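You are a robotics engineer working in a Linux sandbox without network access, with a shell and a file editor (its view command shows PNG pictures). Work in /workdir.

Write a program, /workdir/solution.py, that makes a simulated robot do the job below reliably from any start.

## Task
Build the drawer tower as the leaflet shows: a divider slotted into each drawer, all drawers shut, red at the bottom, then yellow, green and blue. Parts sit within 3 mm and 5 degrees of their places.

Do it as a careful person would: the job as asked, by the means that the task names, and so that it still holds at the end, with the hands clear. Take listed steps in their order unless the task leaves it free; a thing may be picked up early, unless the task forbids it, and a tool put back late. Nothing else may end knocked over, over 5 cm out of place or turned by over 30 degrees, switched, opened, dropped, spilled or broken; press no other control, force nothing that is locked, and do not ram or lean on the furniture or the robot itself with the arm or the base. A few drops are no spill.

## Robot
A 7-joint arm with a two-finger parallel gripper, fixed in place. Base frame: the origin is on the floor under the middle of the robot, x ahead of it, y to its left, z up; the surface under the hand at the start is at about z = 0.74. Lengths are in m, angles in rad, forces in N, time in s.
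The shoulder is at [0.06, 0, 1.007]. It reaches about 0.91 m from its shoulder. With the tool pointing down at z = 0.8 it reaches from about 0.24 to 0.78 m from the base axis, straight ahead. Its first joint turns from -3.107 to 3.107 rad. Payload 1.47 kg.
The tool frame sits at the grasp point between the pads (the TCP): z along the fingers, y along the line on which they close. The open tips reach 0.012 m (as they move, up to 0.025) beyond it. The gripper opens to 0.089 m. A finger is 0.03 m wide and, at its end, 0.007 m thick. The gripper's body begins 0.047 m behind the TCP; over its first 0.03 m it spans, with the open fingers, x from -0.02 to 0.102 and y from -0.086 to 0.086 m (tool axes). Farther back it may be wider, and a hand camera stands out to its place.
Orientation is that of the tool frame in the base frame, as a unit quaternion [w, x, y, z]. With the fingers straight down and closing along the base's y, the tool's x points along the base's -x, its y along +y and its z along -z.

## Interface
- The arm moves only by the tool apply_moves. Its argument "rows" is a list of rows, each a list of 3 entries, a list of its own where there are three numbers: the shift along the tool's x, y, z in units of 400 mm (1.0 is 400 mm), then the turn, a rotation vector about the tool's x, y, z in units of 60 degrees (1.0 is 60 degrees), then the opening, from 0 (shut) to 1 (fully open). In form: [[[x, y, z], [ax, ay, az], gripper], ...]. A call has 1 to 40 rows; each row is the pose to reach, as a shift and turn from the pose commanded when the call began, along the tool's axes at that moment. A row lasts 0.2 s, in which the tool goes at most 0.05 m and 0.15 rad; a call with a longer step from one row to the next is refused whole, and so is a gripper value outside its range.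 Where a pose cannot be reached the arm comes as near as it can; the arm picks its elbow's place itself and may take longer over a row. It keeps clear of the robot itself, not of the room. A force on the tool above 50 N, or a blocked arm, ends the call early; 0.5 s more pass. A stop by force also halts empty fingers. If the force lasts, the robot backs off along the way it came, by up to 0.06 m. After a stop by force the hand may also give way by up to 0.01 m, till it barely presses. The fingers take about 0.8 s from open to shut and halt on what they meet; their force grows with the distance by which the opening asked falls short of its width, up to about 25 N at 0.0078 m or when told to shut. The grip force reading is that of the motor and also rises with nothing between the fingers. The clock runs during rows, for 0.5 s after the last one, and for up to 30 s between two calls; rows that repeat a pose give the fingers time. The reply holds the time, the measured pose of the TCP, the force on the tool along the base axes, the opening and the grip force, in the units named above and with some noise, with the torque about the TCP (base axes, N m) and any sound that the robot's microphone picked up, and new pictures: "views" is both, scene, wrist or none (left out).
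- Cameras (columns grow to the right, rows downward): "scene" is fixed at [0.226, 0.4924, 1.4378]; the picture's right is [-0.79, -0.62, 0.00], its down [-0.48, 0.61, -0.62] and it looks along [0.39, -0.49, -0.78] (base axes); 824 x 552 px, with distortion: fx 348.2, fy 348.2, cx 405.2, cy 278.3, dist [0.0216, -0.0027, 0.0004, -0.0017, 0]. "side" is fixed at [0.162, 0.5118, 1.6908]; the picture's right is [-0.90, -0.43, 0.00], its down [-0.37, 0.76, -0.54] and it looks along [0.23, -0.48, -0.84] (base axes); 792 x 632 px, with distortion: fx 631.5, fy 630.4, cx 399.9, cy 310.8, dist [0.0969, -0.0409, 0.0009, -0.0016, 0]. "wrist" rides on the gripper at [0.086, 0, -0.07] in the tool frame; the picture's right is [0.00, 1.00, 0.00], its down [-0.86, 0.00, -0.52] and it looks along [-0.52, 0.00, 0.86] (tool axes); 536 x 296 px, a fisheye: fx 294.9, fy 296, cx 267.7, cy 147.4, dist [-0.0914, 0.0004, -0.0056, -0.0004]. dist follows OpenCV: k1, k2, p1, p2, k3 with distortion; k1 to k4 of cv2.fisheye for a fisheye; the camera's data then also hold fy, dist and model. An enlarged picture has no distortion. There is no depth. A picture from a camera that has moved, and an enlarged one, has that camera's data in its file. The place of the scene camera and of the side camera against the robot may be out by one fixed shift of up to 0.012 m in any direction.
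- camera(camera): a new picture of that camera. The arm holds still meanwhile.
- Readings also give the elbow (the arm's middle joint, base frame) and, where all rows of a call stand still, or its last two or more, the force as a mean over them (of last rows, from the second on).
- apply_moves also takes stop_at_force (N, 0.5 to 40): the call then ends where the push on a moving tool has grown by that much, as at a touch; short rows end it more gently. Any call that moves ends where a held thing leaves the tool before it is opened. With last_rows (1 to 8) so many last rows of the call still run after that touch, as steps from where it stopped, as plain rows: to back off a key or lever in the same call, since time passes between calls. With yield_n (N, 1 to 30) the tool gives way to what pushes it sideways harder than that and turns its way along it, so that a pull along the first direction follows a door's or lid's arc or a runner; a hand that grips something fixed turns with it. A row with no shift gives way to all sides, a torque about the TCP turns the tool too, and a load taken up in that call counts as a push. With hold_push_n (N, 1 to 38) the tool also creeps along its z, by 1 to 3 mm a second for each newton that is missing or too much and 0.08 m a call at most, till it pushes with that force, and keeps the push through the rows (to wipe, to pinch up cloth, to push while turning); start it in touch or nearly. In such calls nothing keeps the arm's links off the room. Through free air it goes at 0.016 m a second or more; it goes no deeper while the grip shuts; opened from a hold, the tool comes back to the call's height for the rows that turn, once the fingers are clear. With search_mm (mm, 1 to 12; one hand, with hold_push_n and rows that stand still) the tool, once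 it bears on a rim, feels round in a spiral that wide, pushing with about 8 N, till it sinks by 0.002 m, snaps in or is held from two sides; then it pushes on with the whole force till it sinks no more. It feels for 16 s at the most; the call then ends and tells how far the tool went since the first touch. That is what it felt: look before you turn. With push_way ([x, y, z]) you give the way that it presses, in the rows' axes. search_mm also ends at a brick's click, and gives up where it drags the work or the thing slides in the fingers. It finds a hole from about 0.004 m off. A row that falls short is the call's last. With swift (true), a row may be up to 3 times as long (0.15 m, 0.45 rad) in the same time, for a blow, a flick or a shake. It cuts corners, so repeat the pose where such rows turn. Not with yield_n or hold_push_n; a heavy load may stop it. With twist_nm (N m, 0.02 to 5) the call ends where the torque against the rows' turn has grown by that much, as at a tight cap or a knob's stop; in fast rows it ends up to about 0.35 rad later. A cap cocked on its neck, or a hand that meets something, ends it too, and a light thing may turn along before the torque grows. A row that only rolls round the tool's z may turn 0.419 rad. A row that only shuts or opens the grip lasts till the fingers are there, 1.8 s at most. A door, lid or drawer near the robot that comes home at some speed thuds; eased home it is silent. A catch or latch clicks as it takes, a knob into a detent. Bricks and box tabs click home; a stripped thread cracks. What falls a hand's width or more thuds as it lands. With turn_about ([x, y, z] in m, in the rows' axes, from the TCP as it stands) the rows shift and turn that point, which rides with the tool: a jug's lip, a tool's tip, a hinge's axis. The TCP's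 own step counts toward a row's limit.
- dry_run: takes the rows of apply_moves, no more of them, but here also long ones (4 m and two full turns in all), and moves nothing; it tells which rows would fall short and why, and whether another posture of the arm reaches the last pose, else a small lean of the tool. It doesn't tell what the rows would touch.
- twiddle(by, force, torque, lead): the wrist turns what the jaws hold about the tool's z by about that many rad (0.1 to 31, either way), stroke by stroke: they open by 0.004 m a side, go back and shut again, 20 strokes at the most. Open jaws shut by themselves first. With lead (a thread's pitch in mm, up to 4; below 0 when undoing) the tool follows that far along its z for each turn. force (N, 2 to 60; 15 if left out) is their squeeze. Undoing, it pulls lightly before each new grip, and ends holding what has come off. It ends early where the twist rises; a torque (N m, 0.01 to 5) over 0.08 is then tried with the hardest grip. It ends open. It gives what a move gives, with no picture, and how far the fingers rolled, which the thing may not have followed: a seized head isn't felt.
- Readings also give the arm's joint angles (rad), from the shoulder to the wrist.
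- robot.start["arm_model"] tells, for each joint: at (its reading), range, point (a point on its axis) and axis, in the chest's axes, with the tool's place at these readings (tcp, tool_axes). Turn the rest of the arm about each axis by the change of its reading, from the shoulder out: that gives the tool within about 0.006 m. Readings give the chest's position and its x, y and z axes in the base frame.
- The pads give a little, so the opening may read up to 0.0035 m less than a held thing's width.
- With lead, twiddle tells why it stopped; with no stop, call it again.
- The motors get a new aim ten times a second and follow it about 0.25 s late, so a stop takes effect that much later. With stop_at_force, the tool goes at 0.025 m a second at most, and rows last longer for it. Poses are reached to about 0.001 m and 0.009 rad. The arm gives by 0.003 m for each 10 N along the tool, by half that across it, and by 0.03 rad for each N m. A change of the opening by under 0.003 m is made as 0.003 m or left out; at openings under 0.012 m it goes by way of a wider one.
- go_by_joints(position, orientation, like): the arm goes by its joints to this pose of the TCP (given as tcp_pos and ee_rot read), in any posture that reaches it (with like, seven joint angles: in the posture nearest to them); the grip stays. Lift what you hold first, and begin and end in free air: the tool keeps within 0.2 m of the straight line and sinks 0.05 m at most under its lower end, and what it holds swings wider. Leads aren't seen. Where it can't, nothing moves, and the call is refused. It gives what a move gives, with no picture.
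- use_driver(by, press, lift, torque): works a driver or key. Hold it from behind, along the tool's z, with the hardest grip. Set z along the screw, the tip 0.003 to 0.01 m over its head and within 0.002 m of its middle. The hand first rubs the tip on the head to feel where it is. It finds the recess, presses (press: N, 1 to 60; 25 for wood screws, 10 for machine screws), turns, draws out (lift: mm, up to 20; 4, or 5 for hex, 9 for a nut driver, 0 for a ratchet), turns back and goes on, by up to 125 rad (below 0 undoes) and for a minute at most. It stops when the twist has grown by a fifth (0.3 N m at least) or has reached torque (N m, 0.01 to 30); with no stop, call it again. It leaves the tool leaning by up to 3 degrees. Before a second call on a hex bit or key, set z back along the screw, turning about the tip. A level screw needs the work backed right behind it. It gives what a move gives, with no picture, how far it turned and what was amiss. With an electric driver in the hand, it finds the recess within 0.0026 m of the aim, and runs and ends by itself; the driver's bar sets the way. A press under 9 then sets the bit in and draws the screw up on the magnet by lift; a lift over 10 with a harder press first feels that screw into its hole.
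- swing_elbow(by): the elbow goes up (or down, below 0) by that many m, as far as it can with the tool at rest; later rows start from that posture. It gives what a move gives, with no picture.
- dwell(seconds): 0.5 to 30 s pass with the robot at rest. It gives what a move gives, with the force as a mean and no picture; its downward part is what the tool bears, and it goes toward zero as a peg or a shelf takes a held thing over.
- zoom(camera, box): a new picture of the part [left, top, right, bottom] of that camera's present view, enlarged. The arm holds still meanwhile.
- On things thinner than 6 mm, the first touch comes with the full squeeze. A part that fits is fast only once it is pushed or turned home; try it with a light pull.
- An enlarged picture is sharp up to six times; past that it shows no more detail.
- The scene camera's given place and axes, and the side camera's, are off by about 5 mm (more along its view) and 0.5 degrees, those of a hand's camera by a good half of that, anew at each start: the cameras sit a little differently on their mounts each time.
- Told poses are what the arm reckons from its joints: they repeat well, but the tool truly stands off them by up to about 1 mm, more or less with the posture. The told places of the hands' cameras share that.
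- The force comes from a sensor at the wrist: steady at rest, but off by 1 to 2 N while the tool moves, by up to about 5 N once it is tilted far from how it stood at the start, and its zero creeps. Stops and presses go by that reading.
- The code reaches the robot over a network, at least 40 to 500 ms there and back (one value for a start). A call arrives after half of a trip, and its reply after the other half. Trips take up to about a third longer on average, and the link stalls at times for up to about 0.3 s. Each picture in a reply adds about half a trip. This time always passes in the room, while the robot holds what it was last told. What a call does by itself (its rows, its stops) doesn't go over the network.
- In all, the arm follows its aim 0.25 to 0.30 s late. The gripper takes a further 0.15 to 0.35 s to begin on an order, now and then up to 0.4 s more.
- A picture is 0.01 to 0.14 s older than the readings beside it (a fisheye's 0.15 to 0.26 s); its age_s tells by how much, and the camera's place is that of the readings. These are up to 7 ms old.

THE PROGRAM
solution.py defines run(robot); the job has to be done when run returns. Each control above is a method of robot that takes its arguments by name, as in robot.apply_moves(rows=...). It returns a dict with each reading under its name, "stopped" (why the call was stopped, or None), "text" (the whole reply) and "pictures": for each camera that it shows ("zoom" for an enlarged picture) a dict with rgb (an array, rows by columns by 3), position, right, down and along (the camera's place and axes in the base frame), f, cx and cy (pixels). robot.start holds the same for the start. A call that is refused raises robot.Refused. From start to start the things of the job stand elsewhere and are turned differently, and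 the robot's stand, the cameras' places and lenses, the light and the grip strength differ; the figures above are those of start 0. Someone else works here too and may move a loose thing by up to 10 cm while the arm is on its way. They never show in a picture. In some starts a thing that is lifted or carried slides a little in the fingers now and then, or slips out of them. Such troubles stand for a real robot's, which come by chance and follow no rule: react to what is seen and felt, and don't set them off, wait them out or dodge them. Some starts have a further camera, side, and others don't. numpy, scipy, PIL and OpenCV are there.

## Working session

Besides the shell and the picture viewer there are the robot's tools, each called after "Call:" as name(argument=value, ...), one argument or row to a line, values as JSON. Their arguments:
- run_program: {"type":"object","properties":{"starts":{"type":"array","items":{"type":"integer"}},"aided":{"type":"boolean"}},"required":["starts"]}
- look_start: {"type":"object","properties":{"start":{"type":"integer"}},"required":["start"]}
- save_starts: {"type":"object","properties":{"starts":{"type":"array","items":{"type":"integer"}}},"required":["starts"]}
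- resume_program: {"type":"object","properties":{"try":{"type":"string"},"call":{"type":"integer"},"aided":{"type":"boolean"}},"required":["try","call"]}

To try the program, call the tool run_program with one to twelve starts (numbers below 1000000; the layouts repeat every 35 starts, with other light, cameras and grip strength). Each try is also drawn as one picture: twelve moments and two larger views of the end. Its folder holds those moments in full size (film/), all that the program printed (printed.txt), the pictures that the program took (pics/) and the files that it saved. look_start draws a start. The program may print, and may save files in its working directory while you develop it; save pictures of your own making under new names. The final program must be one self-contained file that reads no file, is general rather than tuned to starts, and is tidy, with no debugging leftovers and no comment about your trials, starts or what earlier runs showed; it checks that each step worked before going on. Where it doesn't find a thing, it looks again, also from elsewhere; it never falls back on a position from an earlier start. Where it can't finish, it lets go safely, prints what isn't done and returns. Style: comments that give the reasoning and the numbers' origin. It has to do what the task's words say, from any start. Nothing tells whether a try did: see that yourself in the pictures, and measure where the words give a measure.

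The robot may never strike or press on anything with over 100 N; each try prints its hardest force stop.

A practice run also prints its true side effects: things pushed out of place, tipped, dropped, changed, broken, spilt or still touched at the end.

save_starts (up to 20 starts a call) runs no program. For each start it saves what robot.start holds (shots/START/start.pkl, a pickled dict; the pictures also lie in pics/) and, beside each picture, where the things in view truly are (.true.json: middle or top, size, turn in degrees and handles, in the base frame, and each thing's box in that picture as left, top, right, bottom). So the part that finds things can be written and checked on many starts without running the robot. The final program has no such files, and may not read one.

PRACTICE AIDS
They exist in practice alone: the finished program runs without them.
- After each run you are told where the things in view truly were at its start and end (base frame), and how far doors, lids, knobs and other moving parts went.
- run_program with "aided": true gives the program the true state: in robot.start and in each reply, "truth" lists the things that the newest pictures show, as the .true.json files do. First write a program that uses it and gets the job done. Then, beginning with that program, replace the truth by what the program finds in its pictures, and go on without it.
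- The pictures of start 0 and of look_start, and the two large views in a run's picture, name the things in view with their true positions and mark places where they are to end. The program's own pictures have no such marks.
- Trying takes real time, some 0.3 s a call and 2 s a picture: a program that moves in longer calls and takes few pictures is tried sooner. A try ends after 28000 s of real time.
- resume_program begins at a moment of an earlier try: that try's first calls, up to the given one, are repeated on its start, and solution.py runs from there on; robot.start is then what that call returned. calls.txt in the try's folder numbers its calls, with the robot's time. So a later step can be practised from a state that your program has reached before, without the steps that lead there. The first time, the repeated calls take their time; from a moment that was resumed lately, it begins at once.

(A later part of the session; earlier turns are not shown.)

```bash
cd /workdir; ls; wc -l dev/src/*; cat build.sh; cat dev/src/10_geometry.py
```

```text
__pycache__
build.sh
dev
m1.png
m2.png
m3.png
mont.py
pics
runs
scen.sh
shots
sm.sh
solution.py
start0
tab.py
tab2.py
   265 dev/src/10_geometry.py
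   396 dev/src/20_vision.py
   164 dev/src/25_fallen.py
   305 dev/src/30_arm.py
   198 dev/src/40_plan.py
   190 dev/src/45_rescue.py
   709 dev/src/50_job.py
  2227 total
#!/bin/bash
cd /workdir; if [ "$1" = final ]; then cat dev/src/*.py > solution.py; else cat dev/src/*.py dev/hook.py > solution.py; fi; python3 -m py_compile solution.py && wc -l solution.py
"""Builds the drawer tower: on the foot plate, four times frame, drawer and divider, then the cover.

Every part is modelled as a few boxes. The hand camera finds the parts by matching the edges of
these models, and measures each part again in the fingers. A small planner picks a grip that the
arm can reach both on the table and at the tower. Parts are lowered by touch and checked by sight.
Lengths are in m, save for the tables of dimensions, which are in mm.
"""
import itertools
from contextlib import suppress
from functools import lru_cache

import cv2
import numpy as np
from scipy import fft
from scipy.spatial.transform import Rotation

MM = 1e-3
TABLE = 0.74                     # height of the table top, as given for the job
UP = np.array([0.0, 0.0, 1.0])
inv = np.linalg.inv
norm = np.linalg.norm


class Trouble(Exception):
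    """A step did not work; the text says what was seen or felt."""


# ---------------------------------------------------------------- poses (4 x 4 matrices)

def pose(position=(0, 0, 0), turn=(0, 0, 0)):
    """A pose from a position and a rotation vector or matrix."""
    T = np.eye(4)
    T[:3, :3] = turn if np.ndim(turn) == 2 else Rotation.from_rotvec(turn).as_matrix()
    T[:3, 3] = position
    return T


def flat(x, y, z, yaw):
    return pose((x, y, z), (0, 0, yaw))


def downward(position, yaw, lean=0.0):
    """Fingers down, the camera towards yaw, the tips swung towards the camera's side by lean."""
    return pose(position, (0, 0, yaw)) @ pose(turn=(np.pi, 0, 0)) @ pose(turn=(0, lean, 0))


def raised(T, height):
    return pose((0, 0, height)) @ T


def levelled(T, z):
    """The nearest level pose, at the height z."""
    return flat(*T[:2, 3], z, yaw_of(T))


def apply(T, points):
    return points @ T[:3, :3].T + T[:3, 3]


def turn_of(T):
    return Rotation.from_matrix(T[:3, :3]).as_rotvec()


def yaw_of(T):
    return np.arctan2(T[1, 0], T[0, 0])


def tilt_of(T):
    return np.arccos(np.clip(T[2, 2], -1, 1))


def unit(vectors):
    return vectors / (norm(vectors, axis=-1, keepdims=True) + 1e-12)


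def wrap(angle):
    return (angle + np.pi) % (2 * np.pi) - np.pi


def gap(A, B):
    """Distance and angle between two poses."""
    D = inv(A) @ B
    return norm(D[:3, 3]), norm(turn_of(D))


def twist(v):
    """The pose for a small shift v[:3] and turn v[3:]."""
    return pose(v[:3], v[3:])


# ---------------------------------------------------------------- shapes

def mirror_x(box):
    return [box, [-box[1], -box[0], *box[2:]]]


def mirror_y(box):
    return [box, [*box[:2], -box[3], -box[2], *box[4:]]]


def corners(box):
    return [b for half in mirror_x(box) for b in mirror_y(half)]


class Solid:
    """A union of boxes, each given as x0, x1, y0, y1, z0, z1 in mm."""

    def __init__(self, boxes):
        self.boxes = boxes
        limits = np.array(boxes, float).reshape(-1, 3, 2) * MM
        self.lo, self.hi = limits[:, :, 0], limits[:, :, 1]
        low, high = self.lo.min(0), self.hi.max(0)
        self.middle, self.size = (low + high) / 2, high - low
        self.radius = norm(self.size) / 2
        self.hull = np.array(list(itertools.product(*zip(low, high))))

    def contains(self, points):
        return ((points[:, None] > self.lo) & (points[:, None] < self.hi)).all(2).any(1)

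    def distance(self, points):
        """Distance of each point from the solid; below zero inside it."""
        out = np.maximum(self.lo - points[:, None], points[:, None] - self.hi)
        return (norm(np.maximum(out, 0), axis=2) + np.minimum(out.max(2), 0)).min(1)

    def entry(self, eye, rays):
        """How far along each ray the solid begins, in lengths of that ray; inf where it misses."""
        rays = np.where(np.abs(rays) < 1e-9, 1e-9, rays)[:, None]
        a, b = (self.lo - eye) / rays, (self.hi - eye) / rays
        first, last = np.minimum(a, b).max(2), np.maximum(a, b).min(2)
        return np.where((first < last) & (last > 0), first, np.inf).min(1)

    def skin(self, pitch):
        """Points on the faces of the boxes, at most pitch apart."""
        points = []
        for lo, hi in zip(self.lo, self.hi):
            axes = [np.linspace(a, b, int(np.ceil((b - a) / pitch)) + 1) for a, b in zip(lo, hi)]
            grid = np.stack(np.meshgrid(*axes), -1).reshape(-1, 3)
            points.append(grid[((grid == lo) | (grid == hi)).any(1)])
        return np.vstack(points)


class Shape(Solid):
    """A part's model: its boxes, points along their edges, and the heights of its rims (mm).

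    Pegs are round, so their boxes take up room but give no edges. The body is the box that
    makes its main corners.
    """

    def __init__(self, boxes, rims, pegs=(), body=None, two_way=False, pitch=3 * MM):
        super().__init__([*boxes, *pegs])
        self.body = Solid([body] if body else boxes).hull
        self.rims = np.array(rims) * MM
        self.two_way = two_way               # looks the same after half a turn
        points, ways = [], []
        for lo, hi in zip(self.lo[:len(boxes)], self.hi):
            for axis in range(3):
                count = max(3, int((hi[axis] - lo[axis]) / pitch))
                along = lo[axis] + (np.arange(count) + 0.5) / count * (hi[axis] - lo[axis])
                u, v = (axis + 1) % 3, (axis + 2) % 3
                for a, b in itertools.product((lo[u], hi[u]), (lo[v], hi[v])):
                    line = np.zeros((count, 3))
                    line[:, axis], line[:, u], line[:, v] = along, a, b
                    points.append(line)
                    ways += [axis] * count
        points, ways, axes = np.vstack(points), np.array(ways), np.eye(3)
        # A true edge has matter in one or three of the four quarters round it; a seam has two.
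        filled = sum(self.contains(points + 0.2 * MM * (a * axes[(ways + 1) % 3] + b * axes[(ways + 2) % 3]))
                     .astype(int) for a, b in itertools.product((-1, 1), repeat=2))
        keep = filled % 2 == 1
        self.points, self.ways, self.convex = points[keep], axes[ways[keep]], filled[keep] == 1
        self.surface = self.skin(8 * MM)


# The dimensions were measured on enlarged hand-camera pictures of the parts, to about 0.2 mm.
# Each origin is on the underside; the front is towards -y. A drawer's origin is the point that
# lies over the middle of its frame when it is shut.
PLATE = Shape([[-51, 51, -63, 63, 0, 10.6]], [10.6],                    # up to its bevel; it is 12 thick
              corners([39, 44, 51, 56, 10.6, 19]), two_way=True)
FRAME = Shape(corners([36.1, 47, 48.1, 59, 0, 40]) + mirror_x([44.1, 47, -48.1, 48.1, 0, 40])
              + [[-36.1, 36.1, 56.1, 59, 0, 40], [-36.1, 36.1, -59, 56.1, 0, 3]]
              + mirror_x([36.1, 38.3, -48.1, 48.1, 0, 6.6]), [40], corners([39, 44, 51, 56, 40, 47]))
DRAWER = Shape(mirror_x([32.4, 35.3, -59, 54.6, 0, 32.8])
               + [[-32.4, 32.4, 51.7, 54.6, 0, 32.8], [-32.4, 32.4, -59, 51.7, 0, 2.8],
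                  [-43.6, 43.6, -61.7, -59, 0, 34.8], [-11.7, 11.7, -78.8, -61.7, 10.3, 24.2]]
               + mirror_x([28.8, 32.4, 2.0, 5.1, 2.8, 29.7]) + mirror_x([28.8, 32.4, -4.1, -1.0, 2.8, 29.7]),
               [33.8], body=[-35.3, 35.3, -59, 54.6, 0, 32.8])
DIVIDER = Shape([[-31.6, 31.6, -1.2, 1.2, 0, 28]], [28], two_way=True, pitch=1 * MM)
COVER = Shape([[-47, 47, -59, 59, 0, 11], [-2, 2, -56, 56, 11, 28]]
              + mirror_x([44.3, 47, -59, 59, 11, 18.9]) + mirror_y([-44.3, 44.3, 56.2, 59, 11, 18.9]),
              [18.9, 28], body=[-47, 47, -59, 59, 0, 18.9], two_way=True)
BLOCK_SLOTS = (-54, -18, 18, 54)            # y of the slots in the dividers' block
# The leaflet is an A3 sheet, taken as its four ruled rows; its easel is all the room behind it.
LEAFLET = Shape([[-210, 210, 0, 0.5, a + 0.5, b - 0.5] for a, b in ((0, 97), (97, 183), (183, 270), (270, 299))],
                [0, 97, 183, 270, 299], pitch=6 * MM)
EASEL = Solid([[-210, 210, 0, 160, -5, 300]])
LEAFLET_LEAN = pose((0, 0, 5 * MM), (-np.radians(30), 0, 0))


def same_poses(shape, T):
    """The poses in which a part looks and fits just as it does at T."""
    poses = [T, T @ flat(0, 0, 0, np.pi)] if shape.two_way else [T]
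    return poses + ([U @ pose((0, 0, shape.size[2]), (np.pi, 0, 0)) for U in poses] if shape is DIVIDER else [])


def alike(shape, A, B, distance, angle):
    return any(d < distance and a < angle for d, a in (gap(A, T) for T in same_poses(shape, B)))


@lru_cache(None)
def block_with(slots):
    """The block with dividers in these slots."""
    return Shape([[-42, 42, -72, 72, 0, 12.6]] + [[-31.6, 31.6, y - 1.2, y + 1.2, 12.6, 32] for y in slots],
                 [12.6, 32] if slots else [12.6], two_way=set(slots) == {-y for y in slots})


TIP_BY_OPENING = ([0, 12.7, 26.7, 44, 70.8, 88.8], [24.3, 25, 24.6, 23.4, 18, 12.2])
FULL_OPENING = 0.0888


def tip_reach(opening):
    """How far the tips stand out beyond the TCP; measured by touching the table."""
    return np.interp(opening / MM, *TIP_BY_OPENING) * MM


@lru_cache(None)
def hand(opening_mm):
    """The gripper in the tool frame, from its given outline and from pictures of it."""
    y, tip = opening_mm / 2, tip_reach(opening_mm * MM) / MM
    link = 57 + 0.36 * opening_mm
    return Solid(mirror_y([-15, 15, y, y + 7.5, tip - 42, tip])              # pads
                 + mirror_y([-8, 8, y + 7, y + 14.5, tip - 42, tip - 8])     # their backs
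                 + mirror_y([-14, 14, y, y + 22, -47, tip - 42])             # knuckles
                 + [[-7, 7, -link, link, -90, tip - 55], [-27, 27, -55, 55, -150, -47]])


# The camera with its bracket, the box opposite it, and the flange.
HAND_FITTINGS = Solid([[66, 103, -22, 22, -92, -52], [30, 80, -10, 10, -118, -80],
                       [-55, -27, -18, 18, -112, -70], [-40, 40, -40, 40, -200, -120]])


@lru_cache(None)
def hand_points(opening_mm):
    """Points all over the hand, and the room each needs: little for the fingers, known best."""
    gripper = hand(opening_mm)
    fingers = Solid(gripper.boxes[:4]).skin(8 * MM)
    rest = np.vstack([Solid(gripper.boxes[4:]).skin(18 * MM), HAND_FITTINGS.skin(18 * MM)])
    return np.vstack([fingers, rest]), np.r_[np.full(len(fingers), 2 * MM), np.full(len(rest), 8 * MM)]


class Thing:
    """A part or a piece of furniture with its pose, as last seen."""

    def __init__(self, name, shape, T):
        self.name, self.shape, self.T = name, shape, T
        self.fell_at = None              # where to search again, while this pose is a doubtful find

    @property
    def middle(self):
        return apply(self.T, self.shape.middle)

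    @property
    def standing(self):
        """Whether it stands upright on the table itself."""
        return tilt_of(self.T) < 0.035 and self.T[2, 3] < TABLE + 2.5 * MM
```

```bash
cd /workdir; cat dev/src/20_vision.py
```

```text
# ---------------------------------------------------------------- pictures and edge fitting

def camera_pose(picture):
    axes = np.array([picture['right'], picture['down'], picture['along']]).T
    return pose(picture['position'], Rotation.from_matrix(axes).as_matrix())


class View:
    """An enlarged (so undistorted) picture of the hand camera."""

    def __init__(self, picture, tool, opening, mount_error):
        self.rgb = picture['rgb']
        self.f, self.centre = picture['f'], np.array([picture['cx'], picture['cy']])
        self.told = camera_pose(picture)
        self.T = self.told @ mount_error
        self.tool = tool
        # The square root evens out edges in light and in shade; the blur takes off the grain.
        root = 16 * np.sqrt(self.rgb.astype(np.float32) + 4)
        self.image = cv2.GaussianBlur(root, (0, 0), 0.8)
        self.grain = max(0.4, float(np.median(norm(self.image[:, 2:] - self.image[:, :-2], axis=2))))
        self.open = self._past_hand(opening)

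    def _past_hand(self, opening, cell=4):
        """Which pixels the gripper leaves free, with a margin of two cells."""
        rows, cols = self.rgb.shape[:2]
        v, u = np.mgrid[cell / 2:rows:cell, cell / 2:cols:cell]
        camera = inv(self.tool) @ self.T
        rays = np.c_[(np.c_[u.ravel(), v.ravel()] - self.centre) / self.f, np.ones(u.size)]
        hit = hand(int(round(opening / MM))).entry(camera[:3, 3], rays @ camera[:3, :3].T) < np.inf
        hit = cv2.dilate(hit.reshape(u.shape).astype(np.uint8), np.ones((5, 5), np.uint8))
        hit[[0, -1]] = hit[:, [0, -1]] = 1
        return cv2.resize(hit, (cols, rows), interpolation=cv2.INTER_NEAREST) == 0

    @property
    def eye(self):
        return self.T[:3, 3]

    def project(self, points):
        local = apply(inv(self.T), points)
        return local[:, :2] / np.maximum(local[:, 2:], 1e-3) * self.f + self.centre

    def shows(self, points, blockers):
        """Which points are in the picture and hidden by neither the hand nor a blocker."""
        last = np.array(self.open.shape[::-1]) - 1
        u, v = np.clip(np.round(self.project(points)), 0, last).astype(int).T
        seen = self.open[v, u] & (apply(inv(self.T), points)[:, 2] > 0.02)
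        for thing in blockers:
            index = np.flatnonzero(seen)
            rays = points[index] - self.eye
            length = norm(rays, axis=1)
            to_middle = thing.middle - self.eye
            near = norm(np.cross(rays, to_middle), axis=1) < thing.shape.radius * length
            if near.any():
                back = inv(thing.T)
                entry = thing.shape.entry(apply(back, self.eye), rays[near] @ back[:3, :3].T)
                seen[index[near]] = entry > 1 - 0.6 * MM / length[near]
        return seen

    def sample(self, uv):
        uv = uv.astype(np.float32)
        return cv2.remap(self.image, uv[..., 0], uv[..., 1], cv2.INTER_LINEAR, borderMode=cv2.BORDER_REPLICATE)

    def to_plane(self, picture, grid):
        """The picture as seen on a level plane; grid takes (column, row, 1) to that plane's points."""
        back = inv(self.T)
        lens = np.array([[self.f, 0, self.centre[0]], [0, self.f, self.centre[1]], [0, 0, 1]])
        H = lens @ (back[:3, :3] @ grid + np.outer(back[:3, 3], UP))
        return cv2.warpPerspective(picture, H, MAP_SIZE, flags=cv2.INTER_LINEAR | cv2.WARP_INVERSE_MAP)


class Edges:
    """A model's visible edge points in one view, with the colour steps found across each of them."""

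    def __init__(self, view, shape, T, blockers, reach):
        points = apply(T, shape.points)
        seen = view.shows(points, [Thing('', shape, T), *blockers])
        self.points, self.convex = points[seen], shape.convex[seen]
        self.count = len(self.points)
        if not self.count:
            return
        uv = view.project(self.points)
        along = view.project(self.points + 0.1 * MM * shape.ways[seen] @ T[:3, :3].T) - uv
        along /= norm(along, axis=1)[:, None] + 1e-12
        across = np.c_[along[:, 1], -along[:, 0]]
        # Pixels across the edge for each metre that the point moves along the base axes.
        local = apply(inv(view.T), self.points)
        self.scale = view.f / local[:, 2]
        slope = np.c_[across, -(across * local[:, :2]).sum(1) / local[:, 2]]
        self.slope = self.scale[:, None] * slope @ view.T[:3, :3].T
        half = int(np.clip(reach * np.median(self.scale), 3, 60)) + 2
        steps = np.arange(-half, half + 0.1, 0.5)
        line = uv[:, None] + steps[:, None] * across[:, None]
        left, middle, right = (view.sample(line + k * along[:, None]) for k in (-1.5, 0, 1.5))
        mean = (left + middle + right) / 3
        step = norm(mean[:, 2:] - mean[:, :-2], axis=2)
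        # What changes along the edge instead of across it is grain, or another edge that crosses.
        step = np.maximum(step - norm(right - left, axis=2)[:, 1:-1] / 4 - 0.3 * view.grain, 0)
        self.offsets, self.step = steps[1:-1], step
        self.strength = step / (step + 2.5 + view.grain)

    def motion(self, about):
        """Pixels across the edge for a shift and a turn about a point, along the base axes."""
        return np.c_[self.slope, np.cross(self.points - about, self.slope)]

    def nearest(self, reach):
        """Offset (pixels) and strength of the best edge within about that reach of each point."""
        s, rows = self.step, np.arange(self.count)
        spread = np.maximum(reach * self.scale, 1.2)[:, None]
        peak = (s[:, 1:-1] >= s[:, 2:]) & (s[:, 1:-1] > s[:, :-2])
        worth = peak * self.strength[:, 1:-1] * np.exp(-(self.offsets[1:-1] / spread) ** 2)
        i = worth.argmax(1) + 1
        a, b, c = s[rows, i - 1], s[rows, i], s[rows, i + 1]
        offset = self.offsets[i] + np.clip(0.25 * (a - c) / np.minimum(a - 2 * b + c, -1e-6), -0.5, 0.5)
        return offset, self.strength[rows, i] * (worth.max(1) > 0.02)


def freedoms(shifts, turns, axes=np.eye(3), lever=np.zeros(3)):
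    """The motions a fit may use: columns of shift and turn, each as long as the doubt about it.

    The turns go round a pivot, from which lever leads to the middle of the part.
    """
    basis = np.zeros((6, 6))
    basis[:3, :3], basis[3:, 3:] = axes * shifts, axes * turns
    basis[:3, 3:] = np.cross(basis[3:, 3:].T, lever).T
    return basis[:, np.r_[shifts, turns] > 0]


def on_level(shift, turn):
    return freedoms([shift, shift, 0], [0, 0, turn])


def any_way(shift, turn):
    return freedoms([shift] * 3, [turn] * 3)


def moved(T, about, motion):
    return pose(about + motion[:3], motion[3:]) @ pose(-about) @ T


def coarse_motion(edges, about, basis, smear):
    """The motion within the basis that lays most edge points on colour steps.

    Walls 3 mm thick give parallel edges that would trap a mere descent, so the whole range is
    tried first, with the steps smeared to the width of the search's mesh.
    """
    tables = []
    for e in edges:
        keep = slice(None, None, max(1, sum(x.count for x in edges) // 400))
        width = 2 * int(smear * np.median(e.scale)) + 1
        wide = cv2.dilate(e.strength[keep], np.ones((1, width), np.uint8))
        tables.append((0.5 * (wide + cv2.blur(e.strength[keep], (width, 1))), 2 * e.motion(about)[keep] @ basis))

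    def worth(trials):
        total = -0.002 * sum(len(t) for t, _ in tables) * (trials ** 2).sum(1)
        for table, gain in tables:
            last = table.shape[1] - 1
            column = np.clip(np.rint(gain @ trials.T + last / 2), 0, last).astype(int)
            total = total + np.take_along_axis(table, column, 1).sum(0)
        return total

    dice, n = np.random.default_rng(0), basis.shape[1]
    trials = np.vstack([np.zeros(n), dice.uniform(-1, 1, (2000, n)), dice.normal(0, 0.25, (500, n))])
    for spread in (0.2, 0.1, 0.05, 0.025):
        best = trials[np.argsort(-worth(trials))[:20]]
        trials = np.vstack([best, np.repeat(best, 25, 0) + dice.normal(0, spread, (500, n))])
    return basis @ trials[worth(trials).argmax()]


class Fit:
    """A model's pose fitted to the edges in some views.

    match is the mean strength of the colour steps right on its convex edges (0 to 1), and seen
    the number of edge points in view, as a share of all that the model has.
    """

    def __init__(self, shape, T, views, basis, blockers=()):
        self.T, self.match, self.seen = T, 0.0, 0.0
        span = norm(np.abs(basis[:3]).sum(1)) * 0.8 + norm(np.abs(basis[3:]).sum(1)) * shape.radius * 0.6

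        def look(reach):
            edges = [Edges(view, shape, self.T, blockers, reach) for view in views]
            return [e for e in edges if e.count >= 8], apply(self.T, shape.middle)

        edges, about = look(span)
        if not edges:
            return
        total = coarse_motion(edges, about, basis, span / 20)
        self.T = moved(T, about, total)
        total = np.linalg.lstsq(basis, total, rcond=None)[0]
        for reach in (1.2 * MM, 0.8 * MM, 0.5 * MM, 0.4 * MM):
            edges, about = look(2 * reach)
            if not edges:
                return
            gain = np.vstack([e.motion(about) for e in edges]) @ basis
            offset, strength = np.hstack([e.nearest(reach) for e in edges])
            slack = np.maximum(np.hstack([e.scale for e in edges]) * reach / 2, 0.5)
            change = robust_solve(gain, offset, strength, slack, total)
            self.T, total = moved(self.T, about, basis @ change), total + change
        hit = strength * (np.abs(offset - gain @ change) < 2 * slack)
        convex = np.hstack([e.convex for e in edges])
        self.match = hit[convex].mean() if convex.any() else 0.0
        self.seen = convex.sum() / shape.convex.sum()


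def robust_solve(gain, offset, strength, slack, so_far, rounds=5):
    """Least squares that discounts strays; the unknowns are in units of their prior doubt."""
    change = np.zeros(gain.shape[1])
    for _ in range(rounds):
        # Neighbours on one edge share their errors, so ten points count as one.
        weight = 0.1 * strength / slack ** 2 / (1 + ((offset - gain @ change) / slack) ** 2)
        change = np.linalg.solve(gain.T @ (gain * weight[:, None]) + np.eye(len(change)),
                                 gain.T @ (weight * offset) - so_far)
    return change


def calibrate(views, things, mount_error):
    """The hand camera's true place on its mount, from things that several views show.

    The told place is off by a few mm. Such an error moves a thing differently in views that are
    turned differently, so it can be solved for along with the things' places on the table. In the
    first round each thing is fitted to each view alone, so that the right edges are paired.
    """
    doubt = np.diag([3 * MM, 3 * MM, 5 * MM, 0.006, 0.006, 0.006])
    basis = on_level(8 * MM, 0.05)
    for first, reach in ((True, 1.2 * MM), (False, 1.2 * MM), (False, 0.8 * MM), (False, 0.5 * MM), (False, 0.5 * MM)):
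        gains, found, scales = [], [], []
        for (k, thing), view in itertools.product(enumerate(things), views):
            others, T = [t for t in things if t is not thing], thing.T
            if first:
                alone = Fit(thing.shape, T, [view], basis, others)
                if alone.match < 0.3 or alone.seen < 0.25:
                    continue
                T = alone.T
            e = Edges(view, thing.shape, T, others, 2 * reach)
            if e.count >= 8:
                motion = e.motion(thing.middle)
                gain = np.zeros((e.count, 6 + 3 * len(things)))
                gain[:, :6] = -e.motion(view.eye) @ np.kron(np.eye(2), view.T[:3, :3]) @ doubt
                gain[:, 6 + 3 * k:9 + 3 * k] = motion @ basis
                offset, strength = e.nearest(reach)
                offset += motion @ np.r_[apply(T, thing.shape.middle) - thing.middle, turn_of(T @ inv(thing.T))]
                gains.append(gain)
                found.append((offset, strength))
                scales.append(e.scale)
        if not gains:
            raise Trouble('the parts are not seen well enough to calibrate the hand camera')
        so_far = np.r_[inv(doubt) @ np.r_[mount_error[:3, 3], turn_of(mount_error)], np.zeros(3 * len(things))]
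        change = robust_solve(np.vstack(gains), *np.hstack(found),
                              np.maximum(np.hstack(scales) * reach / 2, 0.5), so_far, rounds=15 if first else 5)
        mount_error = mount_error @ twist(doubt @ change[:6])
        for view in views:
            view.T = view.told @ mount_error
        for thing, part in zip(things, change[6:].reshape(-1, 3)):
            thing.T = moved(thing.T, thing.middle, basis @ part)
    return mount_error


# ---------------------------------------------------------------- finding things on the table

CELL = 2.5 * MM
MAP_CORNER, MAP_SIZE = np.array([0.1, -0.8]), (440, 640)       # all that the arm can reach, and more


def map_grid(z):
    return np.array([[CELL, 0, MAP_CORNER[0]], [0, CELL, MAP_CORNER[1]], [0, 0, z]])


def edge_spectrum(views, z):
    """The Fourier transform of the edges on the level plane at z.

    An edge is a complex number: its strength, and twice its direction. Edges at that height fall
    on the same cells in all views, while those at other heights smear out.
    """
    total, weight = 0, 0.3
    for view in views:
        image = view.to_plane(view.image, map_grid(z))
        valid = cv2.erode((view.to_plane(view.open.astype(np.float32), map_grid(z)) > 0.99).astype(np.float32),
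                          np.ones((3, 3), np.uint8))
        gx, gy = (cv2.Sobel(image, -1, a, 1 - a, scale=1 / 8) for a in (1, 0))
        real, imag = (gx * gx - gy * gy).sum(2), 2 * (gx * gy).sum(2)
        size = np.hypot(real, imag) ** 0.5
        total = total + np.dstack([real, imag]) * (valid / (size * (size + 4) + 1e-6))[..., None]
        weight = weight + valid
    edges = cv2.GaussianBlur(total / weight[..., None], (0, 0), 0.7)
    return fft.fft2(edges[..., 0] + 1j * edges[..., 1])


def rim_places(views, shape, count, allowed, stance=np.eye(4), yaws=None):
    """The poses on the table at which a shape's level rims match the edge maps best."""
    points, ways = apply(stance, shape.points), shape.ways @ stance[:3, :3].T
    levels = []
    for rim in shape.rims:
        on = (np.abs(shape.points[:, 2] - rim) < 1.1 * MM) & (np.abs(ways[:, 2]) < 0.01) & shape.convex
        levels.append((points[on] @ [1, 1j, 0], ways[on] @ [1, 1j, 0],
                       edge_spectrum(views, TABLE + points[on, 2].mean())))
    if yaws is None:
        yaws = np.radians(np.arange(0, 180 if shape.two_way else 360, 5))
    best, best_yaw = np.zeros(MAP_SIZE[::-1]), np.zeros(MAP_SIZE[::-1])
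    for yaw in yaws:
        turn, product = np.exp(1j * yaw), 0
        for spots, directions, spectrum in levels:
            cells, kernel = spots * turn / CELL, np.zeros(MAP_SIZE[::-1], np.complex64)
            np.add.at(kernel, (np.rint(cells.imag).astype(int), np.rint(cells.real).astype(int)),
                      -(directions * turn) ** 2)
            product = product + spectrum * fft.fft2(kernel).conj()
        score = fft.ifft2(product).real * allowed
        best_yaw[score > best] = yaw
        best = np.maximum(best, score)
    places = []
    while len(places) < count and best.max() > 0:
        row, column = np.unravel_index(best.argmax(), best.shape)
        places.append(flat(*(map_grid(TABLE) @ [column, row, 1]), best_yaw[row, column]) @ stance)
        cv2.circle(best, (int(column), int(row)), int(0.03 / CELL), 0, -1)
    return places


def free_cells(things):
    """The cells of the map where the middle of a part could lie, given what stands there."""
    rows, columns = np.indices(MAP_SIZE[::-1]).reshape(2, -1)
    points = np.c_[columns, rows, np.ones(len(rows))] @ map_grid(TABLE + 5 * MM).T
    free = norm(points[:, :2], axis=1) < 1.1
    for thing in things:
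        near = free & (norm(points - thing.middle, axis=1) < thing.shape.radius + 0.02)
        free[near] = thing.shape.distance(apply(inv(thing.T), points[near])) > 0.02
    return free.reshape(MAP_SIZE[::-1])


def find_leaflet(views):
    """The leaflet faces the robot; its ruled lines tell it from the table's edges."""
    places = rim_places(views, LEAFLET, 6, free_cells([]), LEAFLET_LEAN, np.radians(np.arange(-135, -45, 2)))
    fits = [Fit(LEAFLET, T, views, freedoms([0.04, 0.006, 0], [0, 0, 0.03], flat(0, 0, 0, yaw_of(T))[:3, :3]))
            for T in places]
    best = max(fits, key=lambda fit: fit.match * min(fit.seen, 1))
    if best.match < 0.2:
        raise Trouble('the leaflet is not to be seen, so the arm cannot keep clear of it')
    return Thing('leaflet', EASEL, best.T)


# The parts' colours in the hand camera. Only their hues are compared, as the light differs.
COLOURS = {'plate': (89, 86, 74), 'frame': (113, 104, 81), 'cover': (126, 117, 91), 'block': (89, 67, 43),
           'divider': (48, 45, 40), 'red drawer': (104, 32, 21), 'yellow drawer': (120, 94, 18),
           'green drawer': (36, 69, 28), 'blue drawer': (42, 52, 72)}


def hue(colour):
    return np.log(colour) - np.log(colour).mean(-1, keepdims=True)


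def colours_at(points, views, blockers):
    """The colours of those of the points that the views show."""
    samples = [np.zeros((0, 3))]
    for view in views:
        u, v = np.round(view.project(points[view.shows(points, blockers)])).astype(int).T
        samples.append(view.rgb[v, u])
    samples = np.vstack(samples)
    return samples + 4 if len(samples) else np.ones((1, 3))


def overlap(a, b):
    """Whether two things would take up the same piece of table."""
    if norm(a.middle - b.middle) > a.shape.radius + b.shape.radius:
        return False
    local = apply(inv(a.T) @ b.T, b.shape.surface) - a.shape.middle
    return (np.abs(local[:, :2]) < a.shape.size[:2] / 2 - 0.012).all(1).any()


def either_way(shape, T, views, basis, blockers):
    """The better fit of a part and of the same part turned by half a turn, which looks much alike."""
    turned = T @ pose((0, -4.5 * MM if shape is DRAWER else 0, 0), (0, 0, np.pi))
    return max((Fit(shape, U, views, basis, blockers) for U in ([T] if shape.two_way else [T, turned])),
               key=lambda fit: fit.match)


def find_parts(views, wanted, fixed, before=()):
    """Those of the wanted parts, given as (name, shape), that the views show upright on the table.

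    The places of things seen before are tried along with those that the edges suggest.
    """
    allowed, candidates = free_cells(fixed), []
    for shape in dict.fromkeys(shape for _, shape in wanted):
        names = [name for name, its in wanted if its is shape]
        # The plate's plain outline also fits the frames and the cover, so it needs more tries.
        places = rim_places(views, shape, len(names) + (7 if shape is PLATE else 3), allowed)
        for T in places + [levelled(thing.T, TABLE) for thing in before if thing.shape is shape]:
            fit = either_way(shape, T, views, on_level(6 * MM, 0.07), fixed)
            seen = hue(np.median(colours_at(apply(fit.T, shape.surface), views, [Thing('', shape, fit.T), *fixed]), 0))
            for name in set(names):
                worth = fit.match * min(1, 2 * fit.seen) - 0.25 * norm(seen - hue(COLOURS[name]))
                candidates.append((worth, Thing(name, shape, fit.T)))
    found, missing = [], [name for name, _ in wanted]
    for worth, thing in sorted(candidates, key=lambda c: (c[1].shape is PLATE, -c[0])):
        if worth > 0.2 and thing.name in missing and not any(overlap(thing, other) for other in found):
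            found.append(thing)
            missing.remove(thing.name)
    return found
```

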